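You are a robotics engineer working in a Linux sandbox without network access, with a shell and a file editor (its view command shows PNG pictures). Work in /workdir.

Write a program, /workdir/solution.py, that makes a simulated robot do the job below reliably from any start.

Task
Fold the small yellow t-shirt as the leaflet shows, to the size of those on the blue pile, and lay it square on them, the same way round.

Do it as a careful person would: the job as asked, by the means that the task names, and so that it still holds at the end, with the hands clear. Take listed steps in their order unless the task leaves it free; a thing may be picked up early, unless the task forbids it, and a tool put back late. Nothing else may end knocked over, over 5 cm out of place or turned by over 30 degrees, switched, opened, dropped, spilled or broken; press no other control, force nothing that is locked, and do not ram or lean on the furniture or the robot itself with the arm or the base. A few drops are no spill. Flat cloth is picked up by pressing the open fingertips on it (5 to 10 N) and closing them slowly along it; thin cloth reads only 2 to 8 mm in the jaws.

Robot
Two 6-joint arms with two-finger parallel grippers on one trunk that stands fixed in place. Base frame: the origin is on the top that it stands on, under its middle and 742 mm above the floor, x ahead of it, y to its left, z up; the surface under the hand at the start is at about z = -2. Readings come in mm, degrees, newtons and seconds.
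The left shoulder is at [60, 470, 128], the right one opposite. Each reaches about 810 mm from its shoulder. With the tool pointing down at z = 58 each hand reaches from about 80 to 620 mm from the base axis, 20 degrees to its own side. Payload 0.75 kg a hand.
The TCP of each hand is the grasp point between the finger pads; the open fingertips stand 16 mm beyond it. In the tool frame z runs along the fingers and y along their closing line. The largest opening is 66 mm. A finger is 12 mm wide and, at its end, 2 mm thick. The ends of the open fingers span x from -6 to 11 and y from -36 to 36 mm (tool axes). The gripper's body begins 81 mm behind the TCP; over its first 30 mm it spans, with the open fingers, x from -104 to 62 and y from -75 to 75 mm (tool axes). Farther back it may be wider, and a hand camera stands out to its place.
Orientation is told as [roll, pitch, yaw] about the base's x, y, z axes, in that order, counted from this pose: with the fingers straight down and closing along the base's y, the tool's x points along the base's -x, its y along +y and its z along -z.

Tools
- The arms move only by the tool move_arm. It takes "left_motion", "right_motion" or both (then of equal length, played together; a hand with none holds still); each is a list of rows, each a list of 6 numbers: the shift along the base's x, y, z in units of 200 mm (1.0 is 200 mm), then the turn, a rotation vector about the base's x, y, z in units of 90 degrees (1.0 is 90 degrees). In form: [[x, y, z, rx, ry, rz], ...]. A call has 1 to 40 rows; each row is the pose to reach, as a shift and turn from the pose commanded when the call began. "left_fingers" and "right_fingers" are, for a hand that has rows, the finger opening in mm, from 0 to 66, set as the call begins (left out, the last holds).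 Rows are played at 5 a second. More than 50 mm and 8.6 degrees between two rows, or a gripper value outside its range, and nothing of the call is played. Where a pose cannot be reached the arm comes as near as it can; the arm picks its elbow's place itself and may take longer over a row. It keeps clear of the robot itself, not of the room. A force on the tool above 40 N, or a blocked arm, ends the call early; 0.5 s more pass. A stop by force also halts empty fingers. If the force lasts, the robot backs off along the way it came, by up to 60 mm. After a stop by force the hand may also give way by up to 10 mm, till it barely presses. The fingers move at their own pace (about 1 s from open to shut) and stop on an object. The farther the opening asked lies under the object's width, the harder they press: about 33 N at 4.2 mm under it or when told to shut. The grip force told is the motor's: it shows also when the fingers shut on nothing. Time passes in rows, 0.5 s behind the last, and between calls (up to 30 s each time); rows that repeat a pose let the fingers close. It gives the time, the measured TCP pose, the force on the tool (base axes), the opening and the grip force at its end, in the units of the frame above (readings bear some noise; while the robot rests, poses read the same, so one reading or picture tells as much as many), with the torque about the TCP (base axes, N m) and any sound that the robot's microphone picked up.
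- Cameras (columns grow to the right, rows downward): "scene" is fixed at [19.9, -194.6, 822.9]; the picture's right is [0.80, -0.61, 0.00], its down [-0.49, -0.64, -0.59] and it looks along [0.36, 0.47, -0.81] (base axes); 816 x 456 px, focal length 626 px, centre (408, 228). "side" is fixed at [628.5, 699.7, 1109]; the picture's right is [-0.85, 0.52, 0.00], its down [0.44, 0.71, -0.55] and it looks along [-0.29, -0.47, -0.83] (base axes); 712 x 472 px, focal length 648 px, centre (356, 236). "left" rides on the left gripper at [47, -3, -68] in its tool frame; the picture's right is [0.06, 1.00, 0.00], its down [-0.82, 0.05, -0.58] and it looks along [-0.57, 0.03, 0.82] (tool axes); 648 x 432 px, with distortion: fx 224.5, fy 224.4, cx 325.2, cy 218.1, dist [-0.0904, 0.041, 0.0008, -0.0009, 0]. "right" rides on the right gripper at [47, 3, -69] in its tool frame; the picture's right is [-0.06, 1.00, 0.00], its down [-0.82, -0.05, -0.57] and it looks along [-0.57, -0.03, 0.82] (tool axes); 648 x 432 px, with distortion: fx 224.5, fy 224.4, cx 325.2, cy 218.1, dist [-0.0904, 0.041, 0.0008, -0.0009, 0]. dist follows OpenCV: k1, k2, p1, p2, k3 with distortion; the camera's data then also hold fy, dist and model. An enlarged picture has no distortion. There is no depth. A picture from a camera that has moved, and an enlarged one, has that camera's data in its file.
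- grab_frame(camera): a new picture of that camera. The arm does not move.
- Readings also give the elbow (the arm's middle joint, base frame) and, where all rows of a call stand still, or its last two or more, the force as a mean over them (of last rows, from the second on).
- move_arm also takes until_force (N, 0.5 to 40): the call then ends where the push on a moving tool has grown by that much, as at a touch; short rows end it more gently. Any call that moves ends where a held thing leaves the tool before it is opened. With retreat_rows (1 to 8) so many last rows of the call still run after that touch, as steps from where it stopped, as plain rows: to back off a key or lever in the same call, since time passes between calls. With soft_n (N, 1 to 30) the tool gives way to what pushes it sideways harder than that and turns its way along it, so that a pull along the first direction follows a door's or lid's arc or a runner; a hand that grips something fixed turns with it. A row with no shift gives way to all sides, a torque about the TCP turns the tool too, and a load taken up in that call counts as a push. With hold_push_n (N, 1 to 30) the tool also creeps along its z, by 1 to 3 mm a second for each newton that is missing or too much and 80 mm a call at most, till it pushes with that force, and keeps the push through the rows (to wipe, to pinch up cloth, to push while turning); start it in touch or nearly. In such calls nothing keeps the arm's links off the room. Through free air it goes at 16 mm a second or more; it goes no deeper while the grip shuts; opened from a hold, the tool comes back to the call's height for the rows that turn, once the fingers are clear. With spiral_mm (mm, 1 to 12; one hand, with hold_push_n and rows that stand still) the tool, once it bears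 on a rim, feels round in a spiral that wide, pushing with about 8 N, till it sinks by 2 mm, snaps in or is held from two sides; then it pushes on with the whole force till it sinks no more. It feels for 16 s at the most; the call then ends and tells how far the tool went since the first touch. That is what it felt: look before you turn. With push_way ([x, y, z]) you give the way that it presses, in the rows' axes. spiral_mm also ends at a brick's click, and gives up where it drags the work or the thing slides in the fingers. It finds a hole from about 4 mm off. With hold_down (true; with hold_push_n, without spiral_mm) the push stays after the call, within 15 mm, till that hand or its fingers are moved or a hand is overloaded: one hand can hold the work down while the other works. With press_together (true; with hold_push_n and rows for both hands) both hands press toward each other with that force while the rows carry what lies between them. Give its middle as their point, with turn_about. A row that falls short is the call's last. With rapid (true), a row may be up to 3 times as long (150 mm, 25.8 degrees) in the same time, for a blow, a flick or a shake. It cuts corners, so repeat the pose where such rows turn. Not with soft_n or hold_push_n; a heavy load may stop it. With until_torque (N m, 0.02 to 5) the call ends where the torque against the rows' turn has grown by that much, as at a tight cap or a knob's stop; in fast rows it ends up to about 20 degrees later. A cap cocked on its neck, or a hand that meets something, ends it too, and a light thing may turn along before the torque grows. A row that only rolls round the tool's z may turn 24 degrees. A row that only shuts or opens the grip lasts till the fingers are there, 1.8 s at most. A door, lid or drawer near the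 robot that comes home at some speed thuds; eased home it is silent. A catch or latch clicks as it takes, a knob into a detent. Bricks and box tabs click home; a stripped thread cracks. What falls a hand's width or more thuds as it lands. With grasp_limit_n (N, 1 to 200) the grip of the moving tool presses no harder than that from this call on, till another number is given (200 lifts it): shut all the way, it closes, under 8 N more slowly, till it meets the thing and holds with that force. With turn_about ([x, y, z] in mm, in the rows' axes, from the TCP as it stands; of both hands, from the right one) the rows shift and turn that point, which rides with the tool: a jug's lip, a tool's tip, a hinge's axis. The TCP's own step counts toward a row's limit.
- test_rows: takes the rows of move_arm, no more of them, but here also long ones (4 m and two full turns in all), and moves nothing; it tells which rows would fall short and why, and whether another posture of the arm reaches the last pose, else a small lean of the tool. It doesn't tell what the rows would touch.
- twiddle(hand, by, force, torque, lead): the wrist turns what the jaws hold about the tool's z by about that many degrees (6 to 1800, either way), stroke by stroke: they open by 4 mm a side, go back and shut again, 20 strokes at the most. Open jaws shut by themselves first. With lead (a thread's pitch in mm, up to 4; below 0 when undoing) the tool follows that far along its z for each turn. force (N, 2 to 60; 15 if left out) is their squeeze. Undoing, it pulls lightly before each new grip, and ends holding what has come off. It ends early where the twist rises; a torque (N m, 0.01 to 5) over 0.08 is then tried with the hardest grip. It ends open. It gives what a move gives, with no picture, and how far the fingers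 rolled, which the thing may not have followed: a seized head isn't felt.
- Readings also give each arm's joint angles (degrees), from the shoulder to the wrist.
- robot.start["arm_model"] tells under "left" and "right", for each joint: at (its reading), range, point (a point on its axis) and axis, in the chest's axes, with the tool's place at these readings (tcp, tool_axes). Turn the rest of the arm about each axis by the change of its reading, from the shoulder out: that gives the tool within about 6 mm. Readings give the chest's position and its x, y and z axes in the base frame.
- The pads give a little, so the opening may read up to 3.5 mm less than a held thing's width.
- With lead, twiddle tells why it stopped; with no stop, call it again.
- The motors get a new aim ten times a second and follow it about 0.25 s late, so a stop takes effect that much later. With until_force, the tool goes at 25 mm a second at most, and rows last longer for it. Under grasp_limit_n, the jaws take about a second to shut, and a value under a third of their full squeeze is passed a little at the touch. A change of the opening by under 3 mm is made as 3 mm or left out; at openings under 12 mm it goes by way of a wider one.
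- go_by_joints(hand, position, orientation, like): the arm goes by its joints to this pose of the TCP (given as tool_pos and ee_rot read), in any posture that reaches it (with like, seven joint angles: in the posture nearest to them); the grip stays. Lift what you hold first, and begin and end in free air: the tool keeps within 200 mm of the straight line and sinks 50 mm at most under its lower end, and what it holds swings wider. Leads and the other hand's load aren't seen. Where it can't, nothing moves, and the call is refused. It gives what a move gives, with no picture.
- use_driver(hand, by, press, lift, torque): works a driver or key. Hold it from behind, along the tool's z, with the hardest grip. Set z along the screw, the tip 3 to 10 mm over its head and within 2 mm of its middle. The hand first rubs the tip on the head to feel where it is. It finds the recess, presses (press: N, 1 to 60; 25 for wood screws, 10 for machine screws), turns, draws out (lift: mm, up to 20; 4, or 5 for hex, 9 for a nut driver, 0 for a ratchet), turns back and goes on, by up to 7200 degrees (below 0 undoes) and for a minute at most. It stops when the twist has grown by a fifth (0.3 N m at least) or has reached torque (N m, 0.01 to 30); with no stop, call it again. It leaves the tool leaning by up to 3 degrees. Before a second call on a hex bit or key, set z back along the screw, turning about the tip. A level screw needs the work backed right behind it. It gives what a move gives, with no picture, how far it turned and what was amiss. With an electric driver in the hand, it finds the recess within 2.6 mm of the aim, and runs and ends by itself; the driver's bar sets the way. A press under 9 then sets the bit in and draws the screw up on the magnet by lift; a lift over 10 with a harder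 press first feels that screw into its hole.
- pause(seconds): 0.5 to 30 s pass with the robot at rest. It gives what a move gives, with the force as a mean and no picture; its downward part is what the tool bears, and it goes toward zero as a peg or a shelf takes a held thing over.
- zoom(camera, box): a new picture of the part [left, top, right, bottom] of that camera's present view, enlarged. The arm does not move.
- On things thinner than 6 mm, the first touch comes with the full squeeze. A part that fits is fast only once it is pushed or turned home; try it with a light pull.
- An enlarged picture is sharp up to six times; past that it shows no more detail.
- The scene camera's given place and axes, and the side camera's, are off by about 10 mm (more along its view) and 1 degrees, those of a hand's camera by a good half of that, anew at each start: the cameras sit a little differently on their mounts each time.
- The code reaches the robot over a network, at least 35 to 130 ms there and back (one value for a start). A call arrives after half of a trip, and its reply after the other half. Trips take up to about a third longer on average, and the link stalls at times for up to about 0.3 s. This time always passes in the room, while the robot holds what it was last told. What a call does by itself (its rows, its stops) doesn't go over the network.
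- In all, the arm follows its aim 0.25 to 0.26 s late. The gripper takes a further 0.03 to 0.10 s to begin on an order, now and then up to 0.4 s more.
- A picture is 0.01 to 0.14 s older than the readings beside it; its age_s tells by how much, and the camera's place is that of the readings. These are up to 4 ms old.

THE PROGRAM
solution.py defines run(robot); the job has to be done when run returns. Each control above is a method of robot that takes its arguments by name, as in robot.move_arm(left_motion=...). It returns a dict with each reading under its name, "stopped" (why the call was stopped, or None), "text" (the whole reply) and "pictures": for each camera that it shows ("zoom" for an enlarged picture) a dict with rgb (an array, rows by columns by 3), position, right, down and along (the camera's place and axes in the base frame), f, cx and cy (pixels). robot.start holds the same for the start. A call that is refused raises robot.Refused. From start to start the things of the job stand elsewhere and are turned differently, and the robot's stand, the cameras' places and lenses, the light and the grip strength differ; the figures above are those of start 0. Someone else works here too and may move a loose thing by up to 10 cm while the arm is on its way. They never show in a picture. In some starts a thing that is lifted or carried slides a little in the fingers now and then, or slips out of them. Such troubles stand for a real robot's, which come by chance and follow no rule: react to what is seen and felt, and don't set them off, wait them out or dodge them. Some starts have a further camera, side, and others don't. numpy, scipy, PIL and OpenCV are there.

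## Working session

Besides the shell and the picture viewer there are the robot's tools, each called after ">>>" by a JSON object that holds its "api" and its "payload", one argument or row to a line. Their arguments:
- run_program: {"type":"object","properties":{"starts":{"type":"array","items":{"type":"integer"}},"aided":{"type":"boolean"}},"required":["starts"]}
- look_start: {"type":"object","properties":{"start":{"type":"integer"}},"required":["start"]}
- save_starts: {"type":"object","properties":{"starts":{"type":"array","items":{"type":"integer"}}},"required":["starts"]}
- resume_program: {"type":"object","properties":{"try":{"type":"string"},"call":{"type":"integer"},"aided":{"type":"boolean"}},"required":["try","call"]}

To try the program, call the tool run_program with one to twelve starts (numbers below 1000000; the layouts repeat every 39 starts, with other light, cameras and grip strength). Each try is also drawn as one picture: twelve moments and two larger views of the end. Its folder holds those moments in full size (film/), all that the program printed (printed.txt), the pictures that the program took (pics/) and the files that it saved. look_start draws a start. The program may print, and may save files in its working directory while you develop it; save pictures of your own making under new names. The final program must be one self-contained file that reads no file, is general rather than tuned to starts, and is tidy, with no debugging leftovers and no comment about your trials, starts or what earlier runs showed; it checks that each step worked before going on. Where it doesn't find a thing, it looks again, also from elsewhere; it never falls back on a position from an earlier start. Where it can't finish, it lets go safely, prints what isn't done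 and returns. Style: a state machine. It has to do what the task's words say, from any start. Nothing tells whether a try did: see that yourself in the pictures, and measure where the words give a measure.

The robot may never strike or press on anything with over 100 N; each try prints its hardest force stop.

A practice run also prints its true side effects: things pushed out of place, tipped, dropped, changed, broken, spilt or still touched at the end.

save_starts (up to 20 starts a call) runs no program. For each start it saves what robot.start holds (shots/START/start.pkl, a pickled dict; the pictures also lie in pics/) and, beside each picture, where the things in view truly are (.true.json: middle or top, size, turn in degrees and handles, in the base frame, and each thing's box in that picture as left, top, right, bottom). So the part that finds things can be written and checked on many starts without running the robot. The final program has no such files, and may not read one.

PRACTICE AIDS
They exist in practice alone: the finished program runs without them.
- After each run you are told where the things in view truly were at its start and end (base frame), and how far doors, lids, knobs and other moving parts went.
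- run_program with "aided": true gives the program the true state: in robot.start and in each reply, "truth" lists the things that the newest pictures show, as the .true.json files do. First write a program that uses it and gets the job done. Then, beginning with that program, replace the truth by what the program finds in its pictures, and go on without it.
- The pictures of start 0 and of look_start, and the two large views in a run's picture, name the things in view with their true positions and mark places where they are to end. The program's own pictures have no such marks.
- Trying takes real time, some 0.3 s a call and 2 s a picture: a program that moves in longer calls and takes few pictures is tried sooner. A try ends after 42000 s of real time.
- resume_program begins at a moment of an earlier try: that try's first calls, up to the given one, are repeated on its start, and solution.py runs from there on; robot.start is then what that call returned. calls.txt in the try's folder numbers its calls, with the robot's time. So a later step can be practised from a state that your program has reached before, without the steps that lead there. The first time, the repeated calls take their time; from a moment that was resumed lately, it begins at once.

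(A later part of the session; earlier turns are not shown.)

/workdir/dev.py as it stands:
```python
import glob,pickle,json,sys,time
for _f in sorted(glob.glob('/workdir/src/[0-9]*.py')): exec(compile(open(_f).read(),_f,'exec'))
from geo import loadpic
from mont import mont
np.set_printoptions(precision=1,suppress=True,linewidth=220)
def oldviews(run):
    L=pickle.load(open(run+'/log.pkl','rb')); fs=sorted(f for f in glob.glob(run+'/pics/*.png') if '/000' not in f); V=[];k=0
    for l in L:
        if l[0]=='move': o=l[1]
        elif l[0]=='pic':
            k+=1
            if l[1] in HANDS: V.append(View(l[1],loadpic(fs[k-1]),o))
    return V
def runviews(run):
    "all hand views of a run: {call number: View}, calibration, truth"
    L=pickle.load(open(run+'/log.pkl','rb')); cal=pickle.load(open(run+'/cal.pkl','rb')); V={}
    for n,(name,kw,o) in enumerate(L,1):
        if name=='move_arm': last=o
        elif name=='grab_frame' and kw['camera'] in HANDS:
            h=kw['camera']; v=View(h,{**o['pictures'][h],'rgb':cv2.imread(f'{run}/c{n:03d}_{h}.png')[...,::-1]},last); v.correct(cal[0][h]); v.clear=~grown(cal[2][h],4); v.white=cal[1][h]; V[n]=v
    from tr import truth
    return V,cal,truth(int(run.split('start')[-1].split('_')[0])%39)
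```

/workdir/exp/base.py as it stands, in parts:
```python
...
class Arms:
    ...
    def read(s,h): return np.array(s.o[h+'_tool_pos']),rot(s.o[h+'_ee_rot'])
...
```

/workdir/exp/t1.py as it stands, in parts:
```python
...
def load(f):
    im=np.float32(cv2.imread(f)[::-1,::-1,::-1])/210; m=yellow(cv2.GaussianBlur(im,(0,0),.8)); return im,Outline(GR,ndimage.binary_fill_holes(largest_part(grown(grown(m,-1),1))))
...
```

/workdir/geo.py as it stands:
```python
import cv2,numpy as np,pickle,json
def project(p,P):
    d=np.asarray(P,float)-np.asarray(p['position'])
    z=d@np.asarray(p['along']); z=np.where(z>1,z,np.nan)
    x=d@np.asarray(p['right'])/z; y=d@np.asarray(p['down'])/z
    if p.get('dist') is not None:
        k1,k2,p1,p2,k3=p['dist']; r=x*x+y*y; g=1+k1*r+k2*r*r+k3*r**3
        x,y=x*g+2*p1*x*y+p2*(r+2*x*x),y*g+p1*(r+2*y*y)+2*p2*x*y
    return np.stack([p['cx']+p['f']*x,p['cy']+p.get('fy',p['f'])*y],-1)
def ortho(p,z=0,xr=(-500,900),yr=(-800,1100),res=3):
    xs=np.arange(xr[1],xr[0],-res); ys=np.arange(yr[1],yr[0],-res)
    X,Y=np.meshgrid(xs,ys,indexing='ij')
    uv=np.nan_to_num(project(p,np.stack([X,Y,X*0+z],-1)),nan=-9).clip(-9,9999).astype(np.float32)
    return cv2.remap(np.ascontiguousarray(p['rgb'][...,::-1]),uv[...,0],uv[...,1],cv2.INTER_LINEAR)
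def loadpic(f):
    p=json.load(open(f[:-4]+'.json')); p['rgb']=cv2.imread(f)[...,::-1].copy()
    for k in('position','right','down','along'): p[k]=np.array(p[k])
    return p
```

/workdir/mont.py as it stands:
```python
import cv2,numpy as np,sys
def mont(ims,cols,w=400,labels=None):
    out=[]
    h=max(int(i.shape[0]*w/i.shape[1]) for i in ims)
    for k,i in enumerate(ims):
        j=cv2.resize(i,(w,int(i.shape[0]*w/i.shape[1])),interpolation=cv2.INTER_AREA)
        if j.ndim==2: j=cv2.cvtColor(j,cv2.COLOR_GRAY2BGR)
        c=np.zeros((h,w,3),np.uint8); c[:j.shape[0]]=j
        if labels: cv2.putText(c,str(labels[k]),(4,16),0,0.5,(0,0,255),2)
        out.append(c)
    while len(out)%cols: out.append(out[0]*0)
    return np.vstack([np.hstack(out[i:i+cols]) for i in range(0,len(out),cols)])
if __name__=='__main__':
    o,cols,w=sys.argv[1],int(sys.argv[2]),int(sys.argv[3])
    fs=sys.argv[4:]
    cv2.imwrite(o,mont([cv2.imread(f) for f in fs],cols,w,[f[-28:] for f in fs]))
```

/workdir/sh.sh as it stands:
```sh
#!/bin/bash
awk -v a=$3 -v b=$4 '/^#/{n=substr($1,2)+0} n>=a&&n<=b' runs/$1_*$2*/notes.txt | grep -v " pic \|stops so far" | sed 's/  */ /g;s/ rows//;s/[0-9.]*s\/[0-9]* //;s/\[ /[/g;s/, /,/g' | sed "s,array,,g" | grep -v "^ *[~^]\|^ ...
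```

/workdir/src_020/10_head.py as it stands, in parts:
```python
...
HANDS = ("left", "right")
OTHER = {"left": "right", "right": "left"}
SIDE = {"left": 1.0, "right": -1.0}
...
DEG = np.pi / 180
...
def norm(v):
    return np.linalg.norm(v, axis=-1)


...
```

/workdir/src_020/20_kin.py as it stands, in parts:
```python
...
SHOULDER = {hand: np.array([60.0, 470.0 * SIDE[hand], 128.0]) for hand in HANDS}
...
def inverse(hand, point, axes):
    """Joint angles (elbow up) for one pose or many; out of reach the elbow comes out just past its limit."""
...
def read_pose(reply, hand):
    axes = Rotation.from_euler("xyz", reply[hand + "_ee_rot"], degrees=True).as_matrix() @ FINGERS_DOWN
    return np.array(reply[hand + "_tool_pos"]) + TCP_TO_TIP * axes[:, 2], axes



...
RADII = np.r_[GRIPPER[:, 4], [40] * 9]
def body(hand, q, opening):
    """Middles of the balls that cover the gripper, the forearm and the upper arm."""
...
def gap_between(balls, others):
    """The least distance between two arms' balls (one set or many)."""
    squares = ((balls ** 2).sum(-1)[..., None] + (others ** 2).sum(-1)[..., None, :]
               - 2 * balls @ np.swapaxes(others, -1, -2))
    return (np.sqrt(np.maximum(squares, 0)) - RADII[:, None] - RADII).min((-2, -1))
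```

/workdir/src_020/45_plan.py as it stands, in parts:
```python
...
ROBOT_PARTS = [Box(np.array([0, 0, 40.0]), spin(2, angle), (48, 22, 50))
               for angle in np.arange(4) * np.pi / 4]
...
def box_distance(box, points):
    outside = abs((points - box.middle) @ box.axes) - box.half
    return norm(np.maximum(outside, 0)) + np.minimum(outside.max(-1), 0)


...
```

```bash
cd /workdir && for f in runs/0{10,14,16,20}_*/notes.txt; do grep -H -B2 -A1 "passed its limit" $f | grep -v "stops so far.*XX" | cut -c6-24,34-200 | head -4; done; cat > /tmp/b.py <<'E'
exec(open('dev.py').read()); import glob,pickle
np.set_printoptions(precision=0,suppress=True,linewidth=200)
bad=[];ok=[]
for f in sorted(glob.glob('runs/0[12][046]_*/log.pkl')):
    last=None
    for k,(n,kw,o) in enumerate(pickle.load(open(f,'rb'))):
        if n!='move_arm': continue
        for h in HANDS:
            if h+'_motion' not in kw: continue
            q=inverse(h,*read_pose(o,h)); B=body(h,q,o[h+'_gripper_width'])*[1,SIDE[h],1]; qo=inverse(OTHER[h],*read_pose(o,OTHER[h]))
            b=any("robot's body" in l and h+' hand' in l for l in o['text'].split('\n'))
            g=gap_between(body(h,q,40),body(OTHER[h],qo,40))
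            (bad if b else ok).append((f[5:18],k+1,h,B,q,g,read_pose(o,h)))
pickle.dump((bad,ok),open('/tmp/bad.pkl','wb'))
last=None
for f,k,h,B,q,g,(p,A) in bad:
    if last is not None and norm(last-p)<15: continue
    last=p; d=box_distance(ROBOT_PARTS[-2],B[:-4])-RADII[:-4]; i=d.argmin(); print(f,k,h[0],p,'q',q/DEG,'d %.0f'%d[i],i,B[i],'gap %.0f'%g)
E
python3 /tmp/b.py
```

```text
010_start1019/notes 289.3s/2574 rows 1 r:[ 155 -235   -2] F[-0.3 -0.1  1.7] w35.7/0 
010_start1019/notes 290.1s/2584 rows 1 r:[ 155 -235   -3] F[-0.3 -0.6  9.6] w35.7/0 
010_start1019/notes 291.1s/2598 rows 1 l:[440  90  -1] F[-0.2  0.4  6. ] w7.8/1 r:[ 148 -238   -3] F[0.  0.  9.5] w2.4/22 stopped in row 1 (right hand): the force on the tool passed its 
010_start1019/notes! stops so far: 1, the hardest at 47 N
010_start1025/notes105.3s/724 rows 1 l:[232 418  -7] F[-2.  -2.1  9. ] w35.6/0 
010_start1025/notes111.0s/788 rows 1 l:[233 418  -7] F[ 2.8 -0.3  7.9] w0.2/28 r:[203  15   0] F[-0.6 -1.5  6.9] w4.4/7 
010_start1025/notes112.2s/804 rows 1 l:[220 416  -6] F[-1.3  1.3  0.4] w24.0/0 r:[203  15   0] F[1.2 0.8 7.1] w30.1/0 stopped in row 1 (left hand): the force on the tool passed its limit
010_start1025/notes! stops so far: 1, the hardest at 46 N
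010_start1033/notes61.3s/318 rows 1 l:[345 302  -1] F[-4.4  4.  20.5] w35.2/0 r:[ 330 -174   35] F[-0.6  0.9  8.8] w36.3/0 
010_start1033/notes63.1s/344 rows 1 l:[346 303  -1] F[-1.8  3.4 16.4] w2.9/33 r:[ 330 -175   33] F[0.2 0.4 6.8] w0.0/25 
010_start1033/notes64.2s/358 rows 1 l:[337 301  -1] F[-0.7  0.1  0.1] w20.2/0 r:[ 332 -175   33] F[0.8 0.4 5.3] w29.7/0 stopped in row 1 (left hand): the force on the tool passed its lim
010_start1033/notes! stops so far: 1, the hardest at 44 N
010_start1051/notes 159.6s/1645 rows 1 l:[181 262  31] F[-1.1  0.2  6.7] w35.7/0 
010_start1051/notes 161.4s/1668 rows 1 l:[181 263  30] F[-1.8  0.3  9.3] w0.0/26 r:[   2 -207   -2] F[ 0.7 -1.5 23. ] w2.9/33 
010_start1051/notes 162.4s/1682 rows 1 l:[180 262  30] F[-0.9  0.4  6.8] w29.8/0 r:[  13 -212   -2] F[-0.2 -0.3 -0.3] w21.3/0 stopped in row 1 (right hand): the force on the tool passed 
010_start1051/notes! stops so far: 1, the hardest at 48 N
016_start1212/notes124.7s/632 rows 1 l:[254 496  -1] F[-0.9 -1.4  1.1] w36.1/0 
016_start1212/notes125.5s/640 rows 1 l:[255 496  -2] F[-2.6 -0.5 14.4] w36.7/2 
016_start1212/notes126.5s/651 rows 1 l:[249 494  -3] F[1.5 0.6 3. ] w25.2/0 r:[423  81   0] F[-2.3 -2.4  2.6] w18.2/0 stopped in row 1 (left hand): the force on the tool passed its limit
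016_start1212/notes! stops so far: 1, the hardest at 61 N
016_start1224/notesD 4 area 53255 like 0.0 len [161.  304.3] print False -> spread_by_ends
016_start1224/notes92.6s/552 rows 10 l:[-120  258  -45] F[-0.3 -0.4  0.8] w35.6/0 r:[334  -4  38] F[0.8 1.1 0.3] w35.6/0 
016_start1224/notes93.6s/564 rows 6 l:[-109  259  -46] F[-0.8  1.1  2.6] w35.3/0 r:[333  -5  30] F[-1.2 -2.1 -1.1] w35.6/0 stopped in row 3 (left hand): the force on the tool passed its 
016_start1224/notes! stops so far: 1, the hardest at 61 N
020_start1287/notes91.0s/598 rows 1 l:[235 498  -1] F[-0.1 -1.1  3.7] w36.0/0 
020_start1287/notes91.7s/606 rows 1 l:[235 498  -1] F[-2.3  0.2 11.6] w36.3/1 
020_start1287/notes92.7s/617 rows 1 l:[231 494  -1] F[ 0.9 -0.2 -0.8] w22.9/0 r:[443  96  10] F[0.7 1.3 1.1] w3.4/28 stopped in row 1 (left hand): the force on the tool passed its limit 
020_start1287/notes! stops so far: 1, the hardest at 48 N
020_start1293/notes 220.4s/1806 rows 4 l:[236 373   2] F[-0.3 -0.8  1.7] w35.7/0 r:[130 -65   0] F[0.1 0.7 1.5] w36.0/0 
020_start1293/notes 221.2s/1811 rows 1 l:[236 373   2] F[-2.6  0.6 14. ] w36.2/2 r:[130 -65  -1] F[-1.9 -2.1 11.9] w36.0/0 
020_start1293/notes 222.0s/1821 rows 1 l:[229 373   1] F[-1.7  1.1  9. ] w3.5/29 r:[131 -66  -1] F[-0.1  0.4  2. ] w2.9/29 stopped in row 1 (left hand): the force on the tool passed its 
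020_start1293/notes! stops so far: 1, the hardest at 47 N
020_start1310/notes95.3s/409 rows 4 l:[290 439   0] F[0.  0.4 1.4] w35.8/0 r:[260 -21  -2] F[-0.3 -0.5  5.3] w36.0/0 
020_start1310/notes96.2s/423 rows 1 l:[290 438  -2] F[-1.8  0.3 10.3] w35.8/0 
020_start1310/notes97.2s/440 rows 1 l:[282 433  -3] F[-4.   0.3 13.5] w3.1/33 r:[260 -20  -1] F[0.8 1.7 5.3] w5.0/3 stopped in row 1 (left hand): the force on the tool passed its limit a
020_start1310/notes! stops so far: 1, the hardest at 52 N
020_start1320/notes 157.7s/940 rows 1 l:[302 495   0] F[0.4 1.1 1.7] w35.8/0 
020_start1320/notes 158.5s/954 rows 1 l:[302 495   0] F[-3.  -1.2 13.4] w36.4/2 
020_start1320/notes 159.4s/972 rows 1 l:[293 497  -1] F[-7.2  0.8 15.1] w2.1/33 r:[320  48   3] F[-2.1 -0.7  5.7] w2.0/33 stopped in row 1 (left hand): the force on the tool passed its l
020_start1320/notes! stops so far: 1, the hardest at 54 N
010_start1031 88 l [52. 29. 39.] q [-77.  29.  96. -39.  52.  80.] d 187 16 [115. 230. 327.] gap 119
016_start1210 132 l [ 47. -13.  51.] q [-76.  51.  61. -37.  87. -58.] d 176 14 [118. 241. 323.] gap 127
016_start1224 59 l [ 75. 366.  90.] q [-76.  -3. 127.  -3.  92.  -5.] d 11 0 [ 80. 364. 100.] gap 232
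016_start1224 135 l [113. 336. 164.] q [-50. -28. 123. -12.  90. -35.] d 6 0 [122. 372. 170.] gap 613
020_start1287 157 l [231. 436.   5.] q [  4.  -5. 141. -17.  49. 119.] d 21 7 [186. 472. 112.] gap 218
020_start1295 69 l [242. 481.   3.] q [   2.   -7.  142.    2.   43. -104.] d 23 6 [188. 466. 111.] gap 314
020_start1299 175 l [132. 353. 126.] q [-63.  -3. 118.   3.  98.  12.] d 26 0 [153. 355. 134.] gap 124
020_start1299 184 l [144. 361. 123.] q [-57.  -3. 119.   3.  97.  18.] d 23 1 [127. 352. 135.] gap 153
020_start1299 194 l [129. 370.  55.] q [-61.   4. 128.   3.  83.  10.] d 3 8 [139. 360. 158.] gap 139
020_start1303 55 r [ 211. -448.   57.] q [ 17. -15. 136.  -7.  67. -32.] d 15 6 [179. 401. 165.] gap 220
020_start1303 286 r [ 44. 209.  42.] q [ 95.  60.  42. -15.  45.  23.] d 175 14 [ 38. 206. 280.] gap 69
020_start1306 103 l [178. 394.  90.] q [  3.  -4. 130. -22.  88. 148.] d 26 1 [170. 414.  98.] gap 291
```

```bash
cd /workdir && T=1 W=560 O=/tmp/1.png python3 crop.py 011 3 300 1050/0-999; T=1 W=560 O=/tmp/2.png python3 crop.py 012 3 300 1020/0-999; T=1 W=560 O=/tmp/3.png python3 crop.py 013 3 300 1031/0-999; G=1 T=1 W=560 O=/tmp/4.png python3 crop.py 020 3 300 1306/169-215;  G=1 T=1 W=560 O=/tmp/5.png python3 crop.py 020 6 300 1291/220-999 1303/200-999; python3 -c "
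import cv2,numpy as np
a=[cv2.imread(f'/tmp/{k}.png') for k in range(1,6)]
cv2.imwrite('v/a.png',np.vstack([np.hstack([x[:300] for x in a[:2]]),np.hstack([x[:300] for x in a[2:4]]),a[4]]))"
```

```text
(no output)
```

View /workdir/v/a.png

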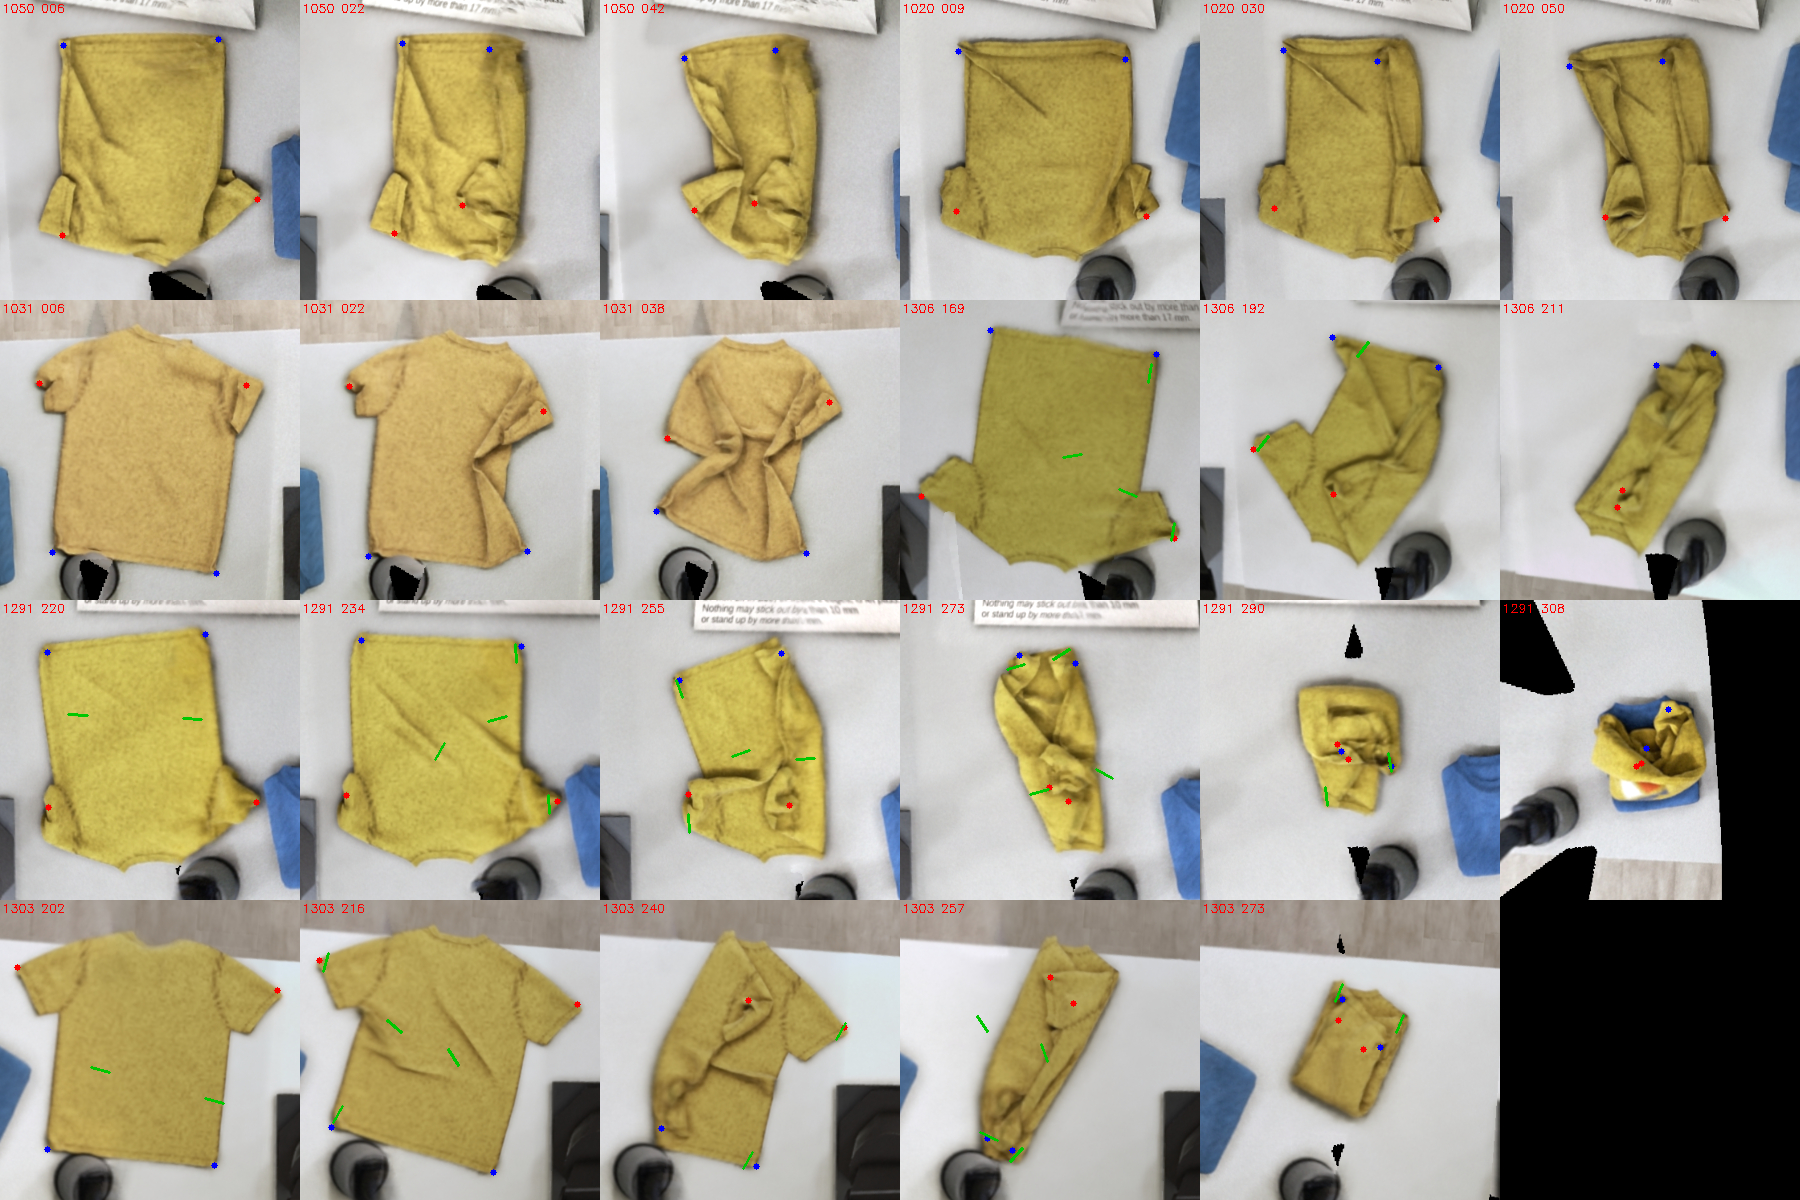

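```bash
cd /workdir && ls runs/020_start1310/film | tr '\n' ' '; python3 -c "
import cv2,numpy as np,glob
R=[]
for r in ['020_start1310','020_start1293','019_start1229']:
    f=sorted(glob.glob(f'runs/{r}/c*_[lr]*.png')); a=[cv2.resize(cv2.imread(g),(600,400)) for g in f[-1:]]
    F=cv2.imread(f'runs/{r}/film.png'); print(F.shape); h=F.shape[0]; b=F[int(h*.6):]; a.append(cv2.resize(b,(1300,400))); R.append(np.hstack(a))
cv2.imwrite('v/a.png',np.vstack(R))"; ./sh.sh 020 1310 229 246
```

```text
00_0s.png 01_30s.png 02_56s.png 03_84s.png 04_107s.png 05_134s.png 06_158s.png 07_196s.png 08_244s.png 09_308s.png 10_362s.png 11_412s.png (1000, 1280, 3)
(1000, 1280, 3)
(1000, 1280, 3)
 truth own [[155,196,0],[129,117,11],[231,179,11],[218,61,9]] neck [127.0,181.0,-2.0] open 0.27 top 42.0 {}
#230 7 l:[179 217 51] F[-0.4 -0.3 0.9] w54.0/0 r:[131 96 41] F[-0.2 0.6 1.6] w54.0/0 
#231 4 l:[180 226 9] F[-1.4 14.8 26.2] w54.5/2 r:[129 98 1] F[-0.5 -6.1 14.2] w53.4/0 
#232 1 l:[177 231 6] F[0.2 1.1 7.6] w3.7/33 r:[130 98 1] F[1.3 2.3 8.1] w6.2/20 
#233 4 l:[232 198 110] F[-1. -0.8 -2.3] w3.3/33 r:[180 66 91] F[0.1 0.9 -1.6] w5.4/33 
 tools (([-24,-66,-70]),([94,-32,-2])) (([38,19,-89]),([-89,31,-31]))
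 truth own [[206,171,117],[180,87,105],[242,167,38],[226,51,16]] neck [192.0,150.0,94.0] open 0.19 top 121.0 {}
#235 20 l:[71 -145 248] F[-1. 4.1 -1.8] w3.1/32 r:[25 -266 255] F[0.9 2.1 0.2] w5.2/33 
#236 1 l:[67 -150 248] F[-0.5 4.6 -0.9] w3.1/33 r:[22 -268 249] F[2.4 1.5 0.6] w5.2/33 
#237 1 r:[21 -266 246] F[1.5 2. 1.1] w5.2/33 
 tools (([-53,-68,-49]),([79,-23,-55])) (([-81,0,-57]),([-53,34,76]))
 truth own [[56,-181,246],[29,-249,235],[36,-171,155],[14,-283,133]] neck [24.0,-191.0,236.0] open 0.09 top 250.0 {}
#239 18 l:[210 -209 70] F[-0.7 -0.7 3.6] w3.1/33 r:[151 -328 75] F[-1.4 -0.1 1.7] w5.2/32 
#240 1 r:[157 -325 64] F[-1. -1. 0.5] w5.2/33 
#241 1 r:[160 -324 62] F[-1.1 -1.5 1.2] w5.2/33 
 tools (([-39,-73,-54]),([91,-27,-30])) (([-56,2,-82]),([-79,26,54]))
 truth own [[192,-256,66],[172,-312,55],[129,-208,57],[53,-296,69]] neck [168.0,-254.0,64.0] open 0.22 top 87.0 {}
#243 1 l:[211 -209 68] F[-0.5 -1.1 1.4] w16.1/0 r:[160 -322 62] F[-2.2 -1.3 -0.1] w16.2/0 
#244 5 l:[261 -221 90] F[0.9 -1.4 -2.3] w66.0/0 r:[210 -337 129] F[-0.9 0.5 -1.9] w66.0/0 
BLOCK packet [324.6 97.8] 159.6 [227.1 181.6 6.9 13.5]
#245 9 l:[292 404 268] F[2.4 -0.4 1.9] w66.0/0 r:[107 -235 354] F[-0.1 -0.4 -0.9] w66.0/0 
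 truth own [[195,-262,56],[176,-317,50],[126,-207,56],[50,-295,68]] neck [171.0,-253.0,72.0] open 0.23 top 88.0 {}
BLOCK laid [30.9 -13.1] 2.5 [181.7 193.3 4.2 8.2]
BLOCK pile [4.2 -203.4] -18.0 [216.3 177.6 4.7 5.6]
```

View /workdir/v/a.png

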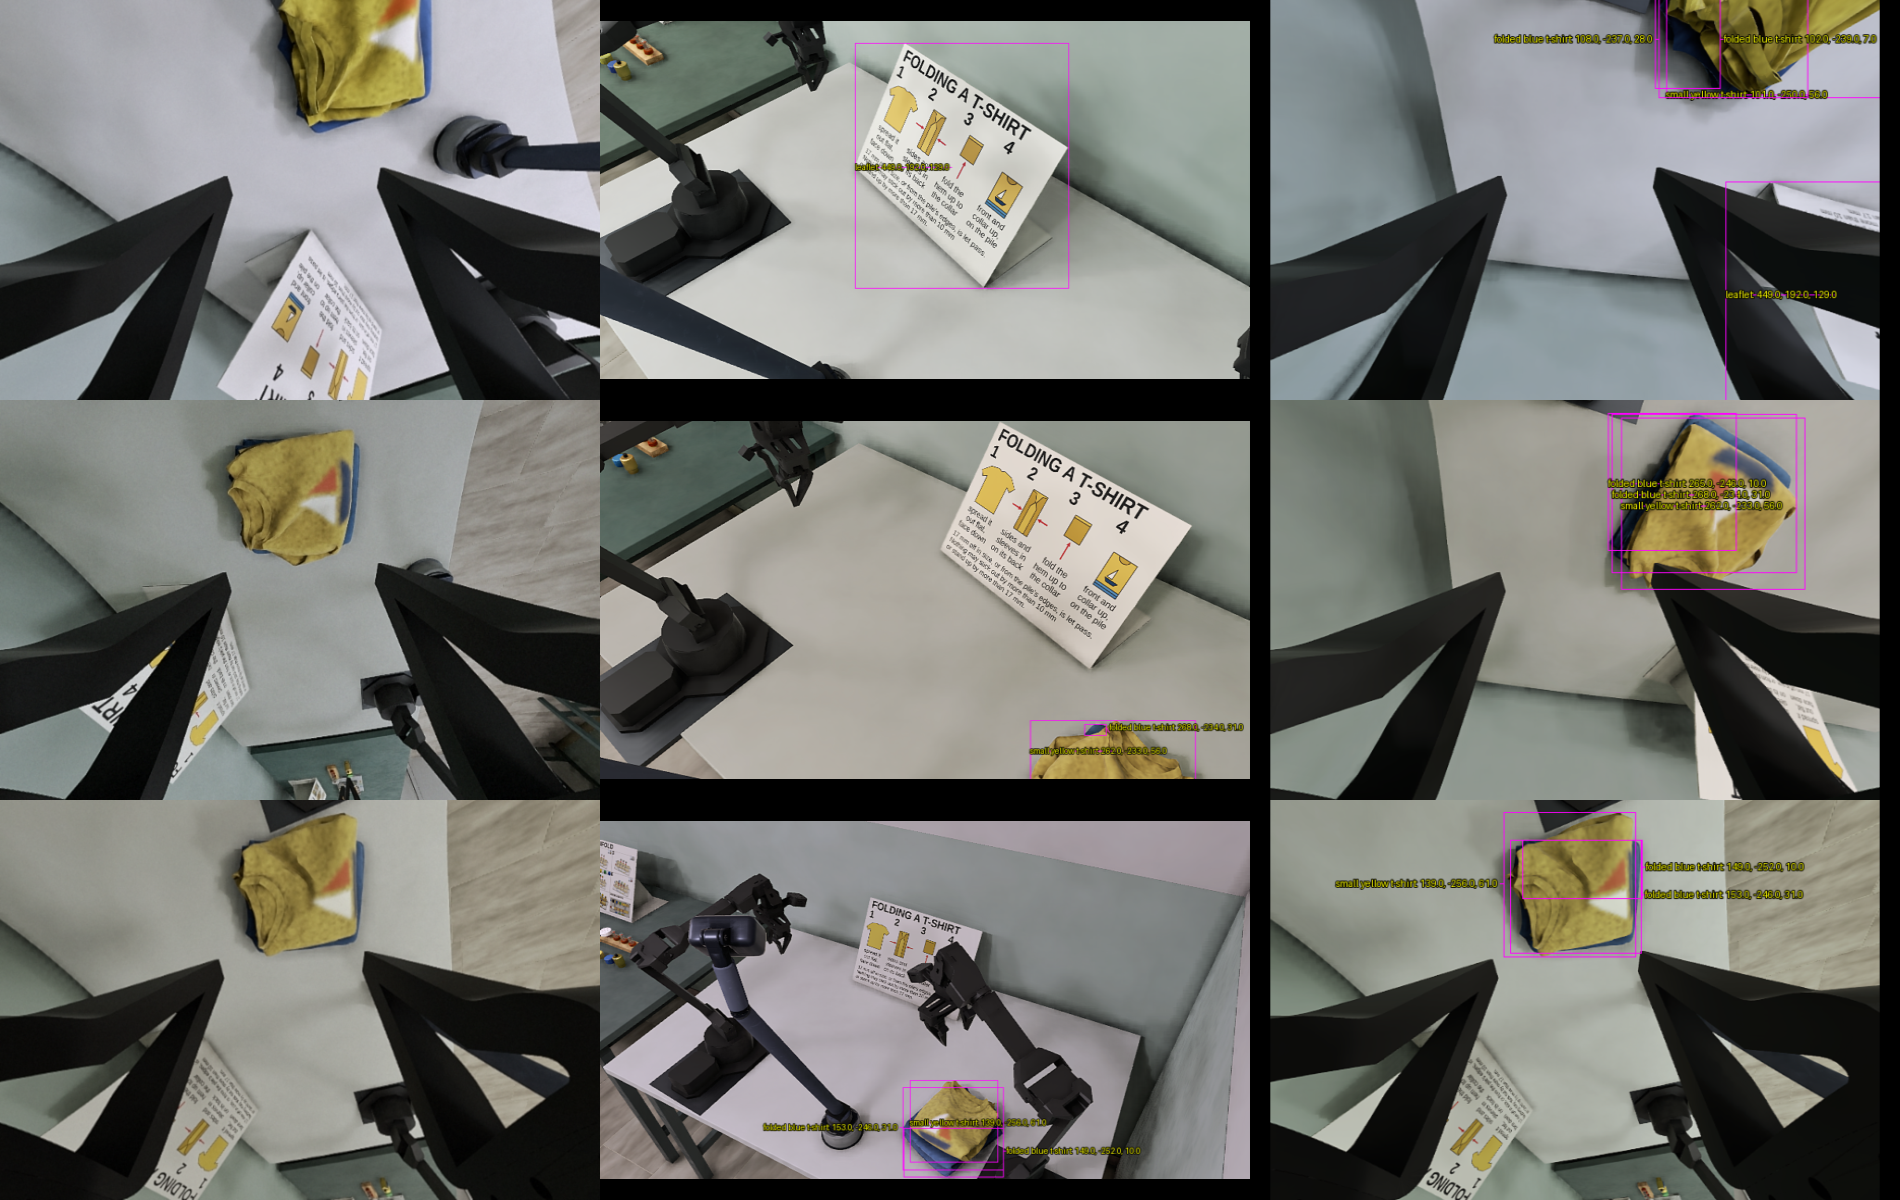

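```bash
cd /workdir && G=1 T=1 W=680 O=v/a.png python3 crop.py 020 7 270 1289/85-200 1299/80-175 1287/90-260 1303/78-135 1293/80-120| tail -1; cat > /tmp/c.py <<'E'
exec(open('dev.py').read()); import pickle
np.set_printoptions(precision=0,suppress=True,linewidth=200)
bad,ok=pickle.load(open('/tmp/bad.pkl','rb')); S=SHOULDER['left']
def m(r): B=r[3]; return (norm(B[6:14]-S)-RADII[6:14]).min(), norm(B[:2].mean(0)-S), norm(B[:2].mean(0)[:2]-S[:2]), B[0,2]
print('bad'); print(np.unique(np.array([m(r) for r in bad if m(r)[0]<200]).round(-0),axis=0)[::2])
o=np.array([m(r) for r in ok]); print(o[np.argsort(o[:,0])[:90:6]]); print(o[np.argsort(o[:,1])[:30:3]])
E
python3 /tmp/c.py
```

```text
bad
[[ 97. 209. 175.  15.]
 [111. 164. 152.  67.]
 [115. 113. 109. 100.]
 [115. 146. 143.  96.]
 [117. 140. 125.  63.]
 [121. 140. 126.  66.]
 [157. 142. 142. 130.]]
[[ 91. 158. 142.  58.]
 [ 92. 198. 175.  35.]
 [ 93. 205. 176.  22.]
 [ 93. 211. 175.  10.]
 [ 95. 203. 167.  14.]
 [ 95. 205. 168.  11.]
 [ 96. 198. 177.  39.]
 [ 96. 209. 177.  17.]
 [ 96. 213. 177.  10.]
 [ 97. 213. 177.  10.]
 [ 97. 204. 179.  30.]
 [ 97. 206. 179.  26.]
 [ 97. 209. 175.  15.]
 [ 97. 209. 175.  15.]
 [ 97. 209. 175.  15.]]
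[[139. 120. 120. 123.]
 [113. 138. 138. 116.]
 [124. 139. 128.  71.]
 [120. 141. 125.  63.]
 [158. 142. 142. 131.]
 [115. 146. 143.  96.]
 [100. 153. 141.  81.]
 [ 92. 155. 140.  61.]
 [108. 159. 140.  53.]
 [111. 164. 152.  66.]]
```

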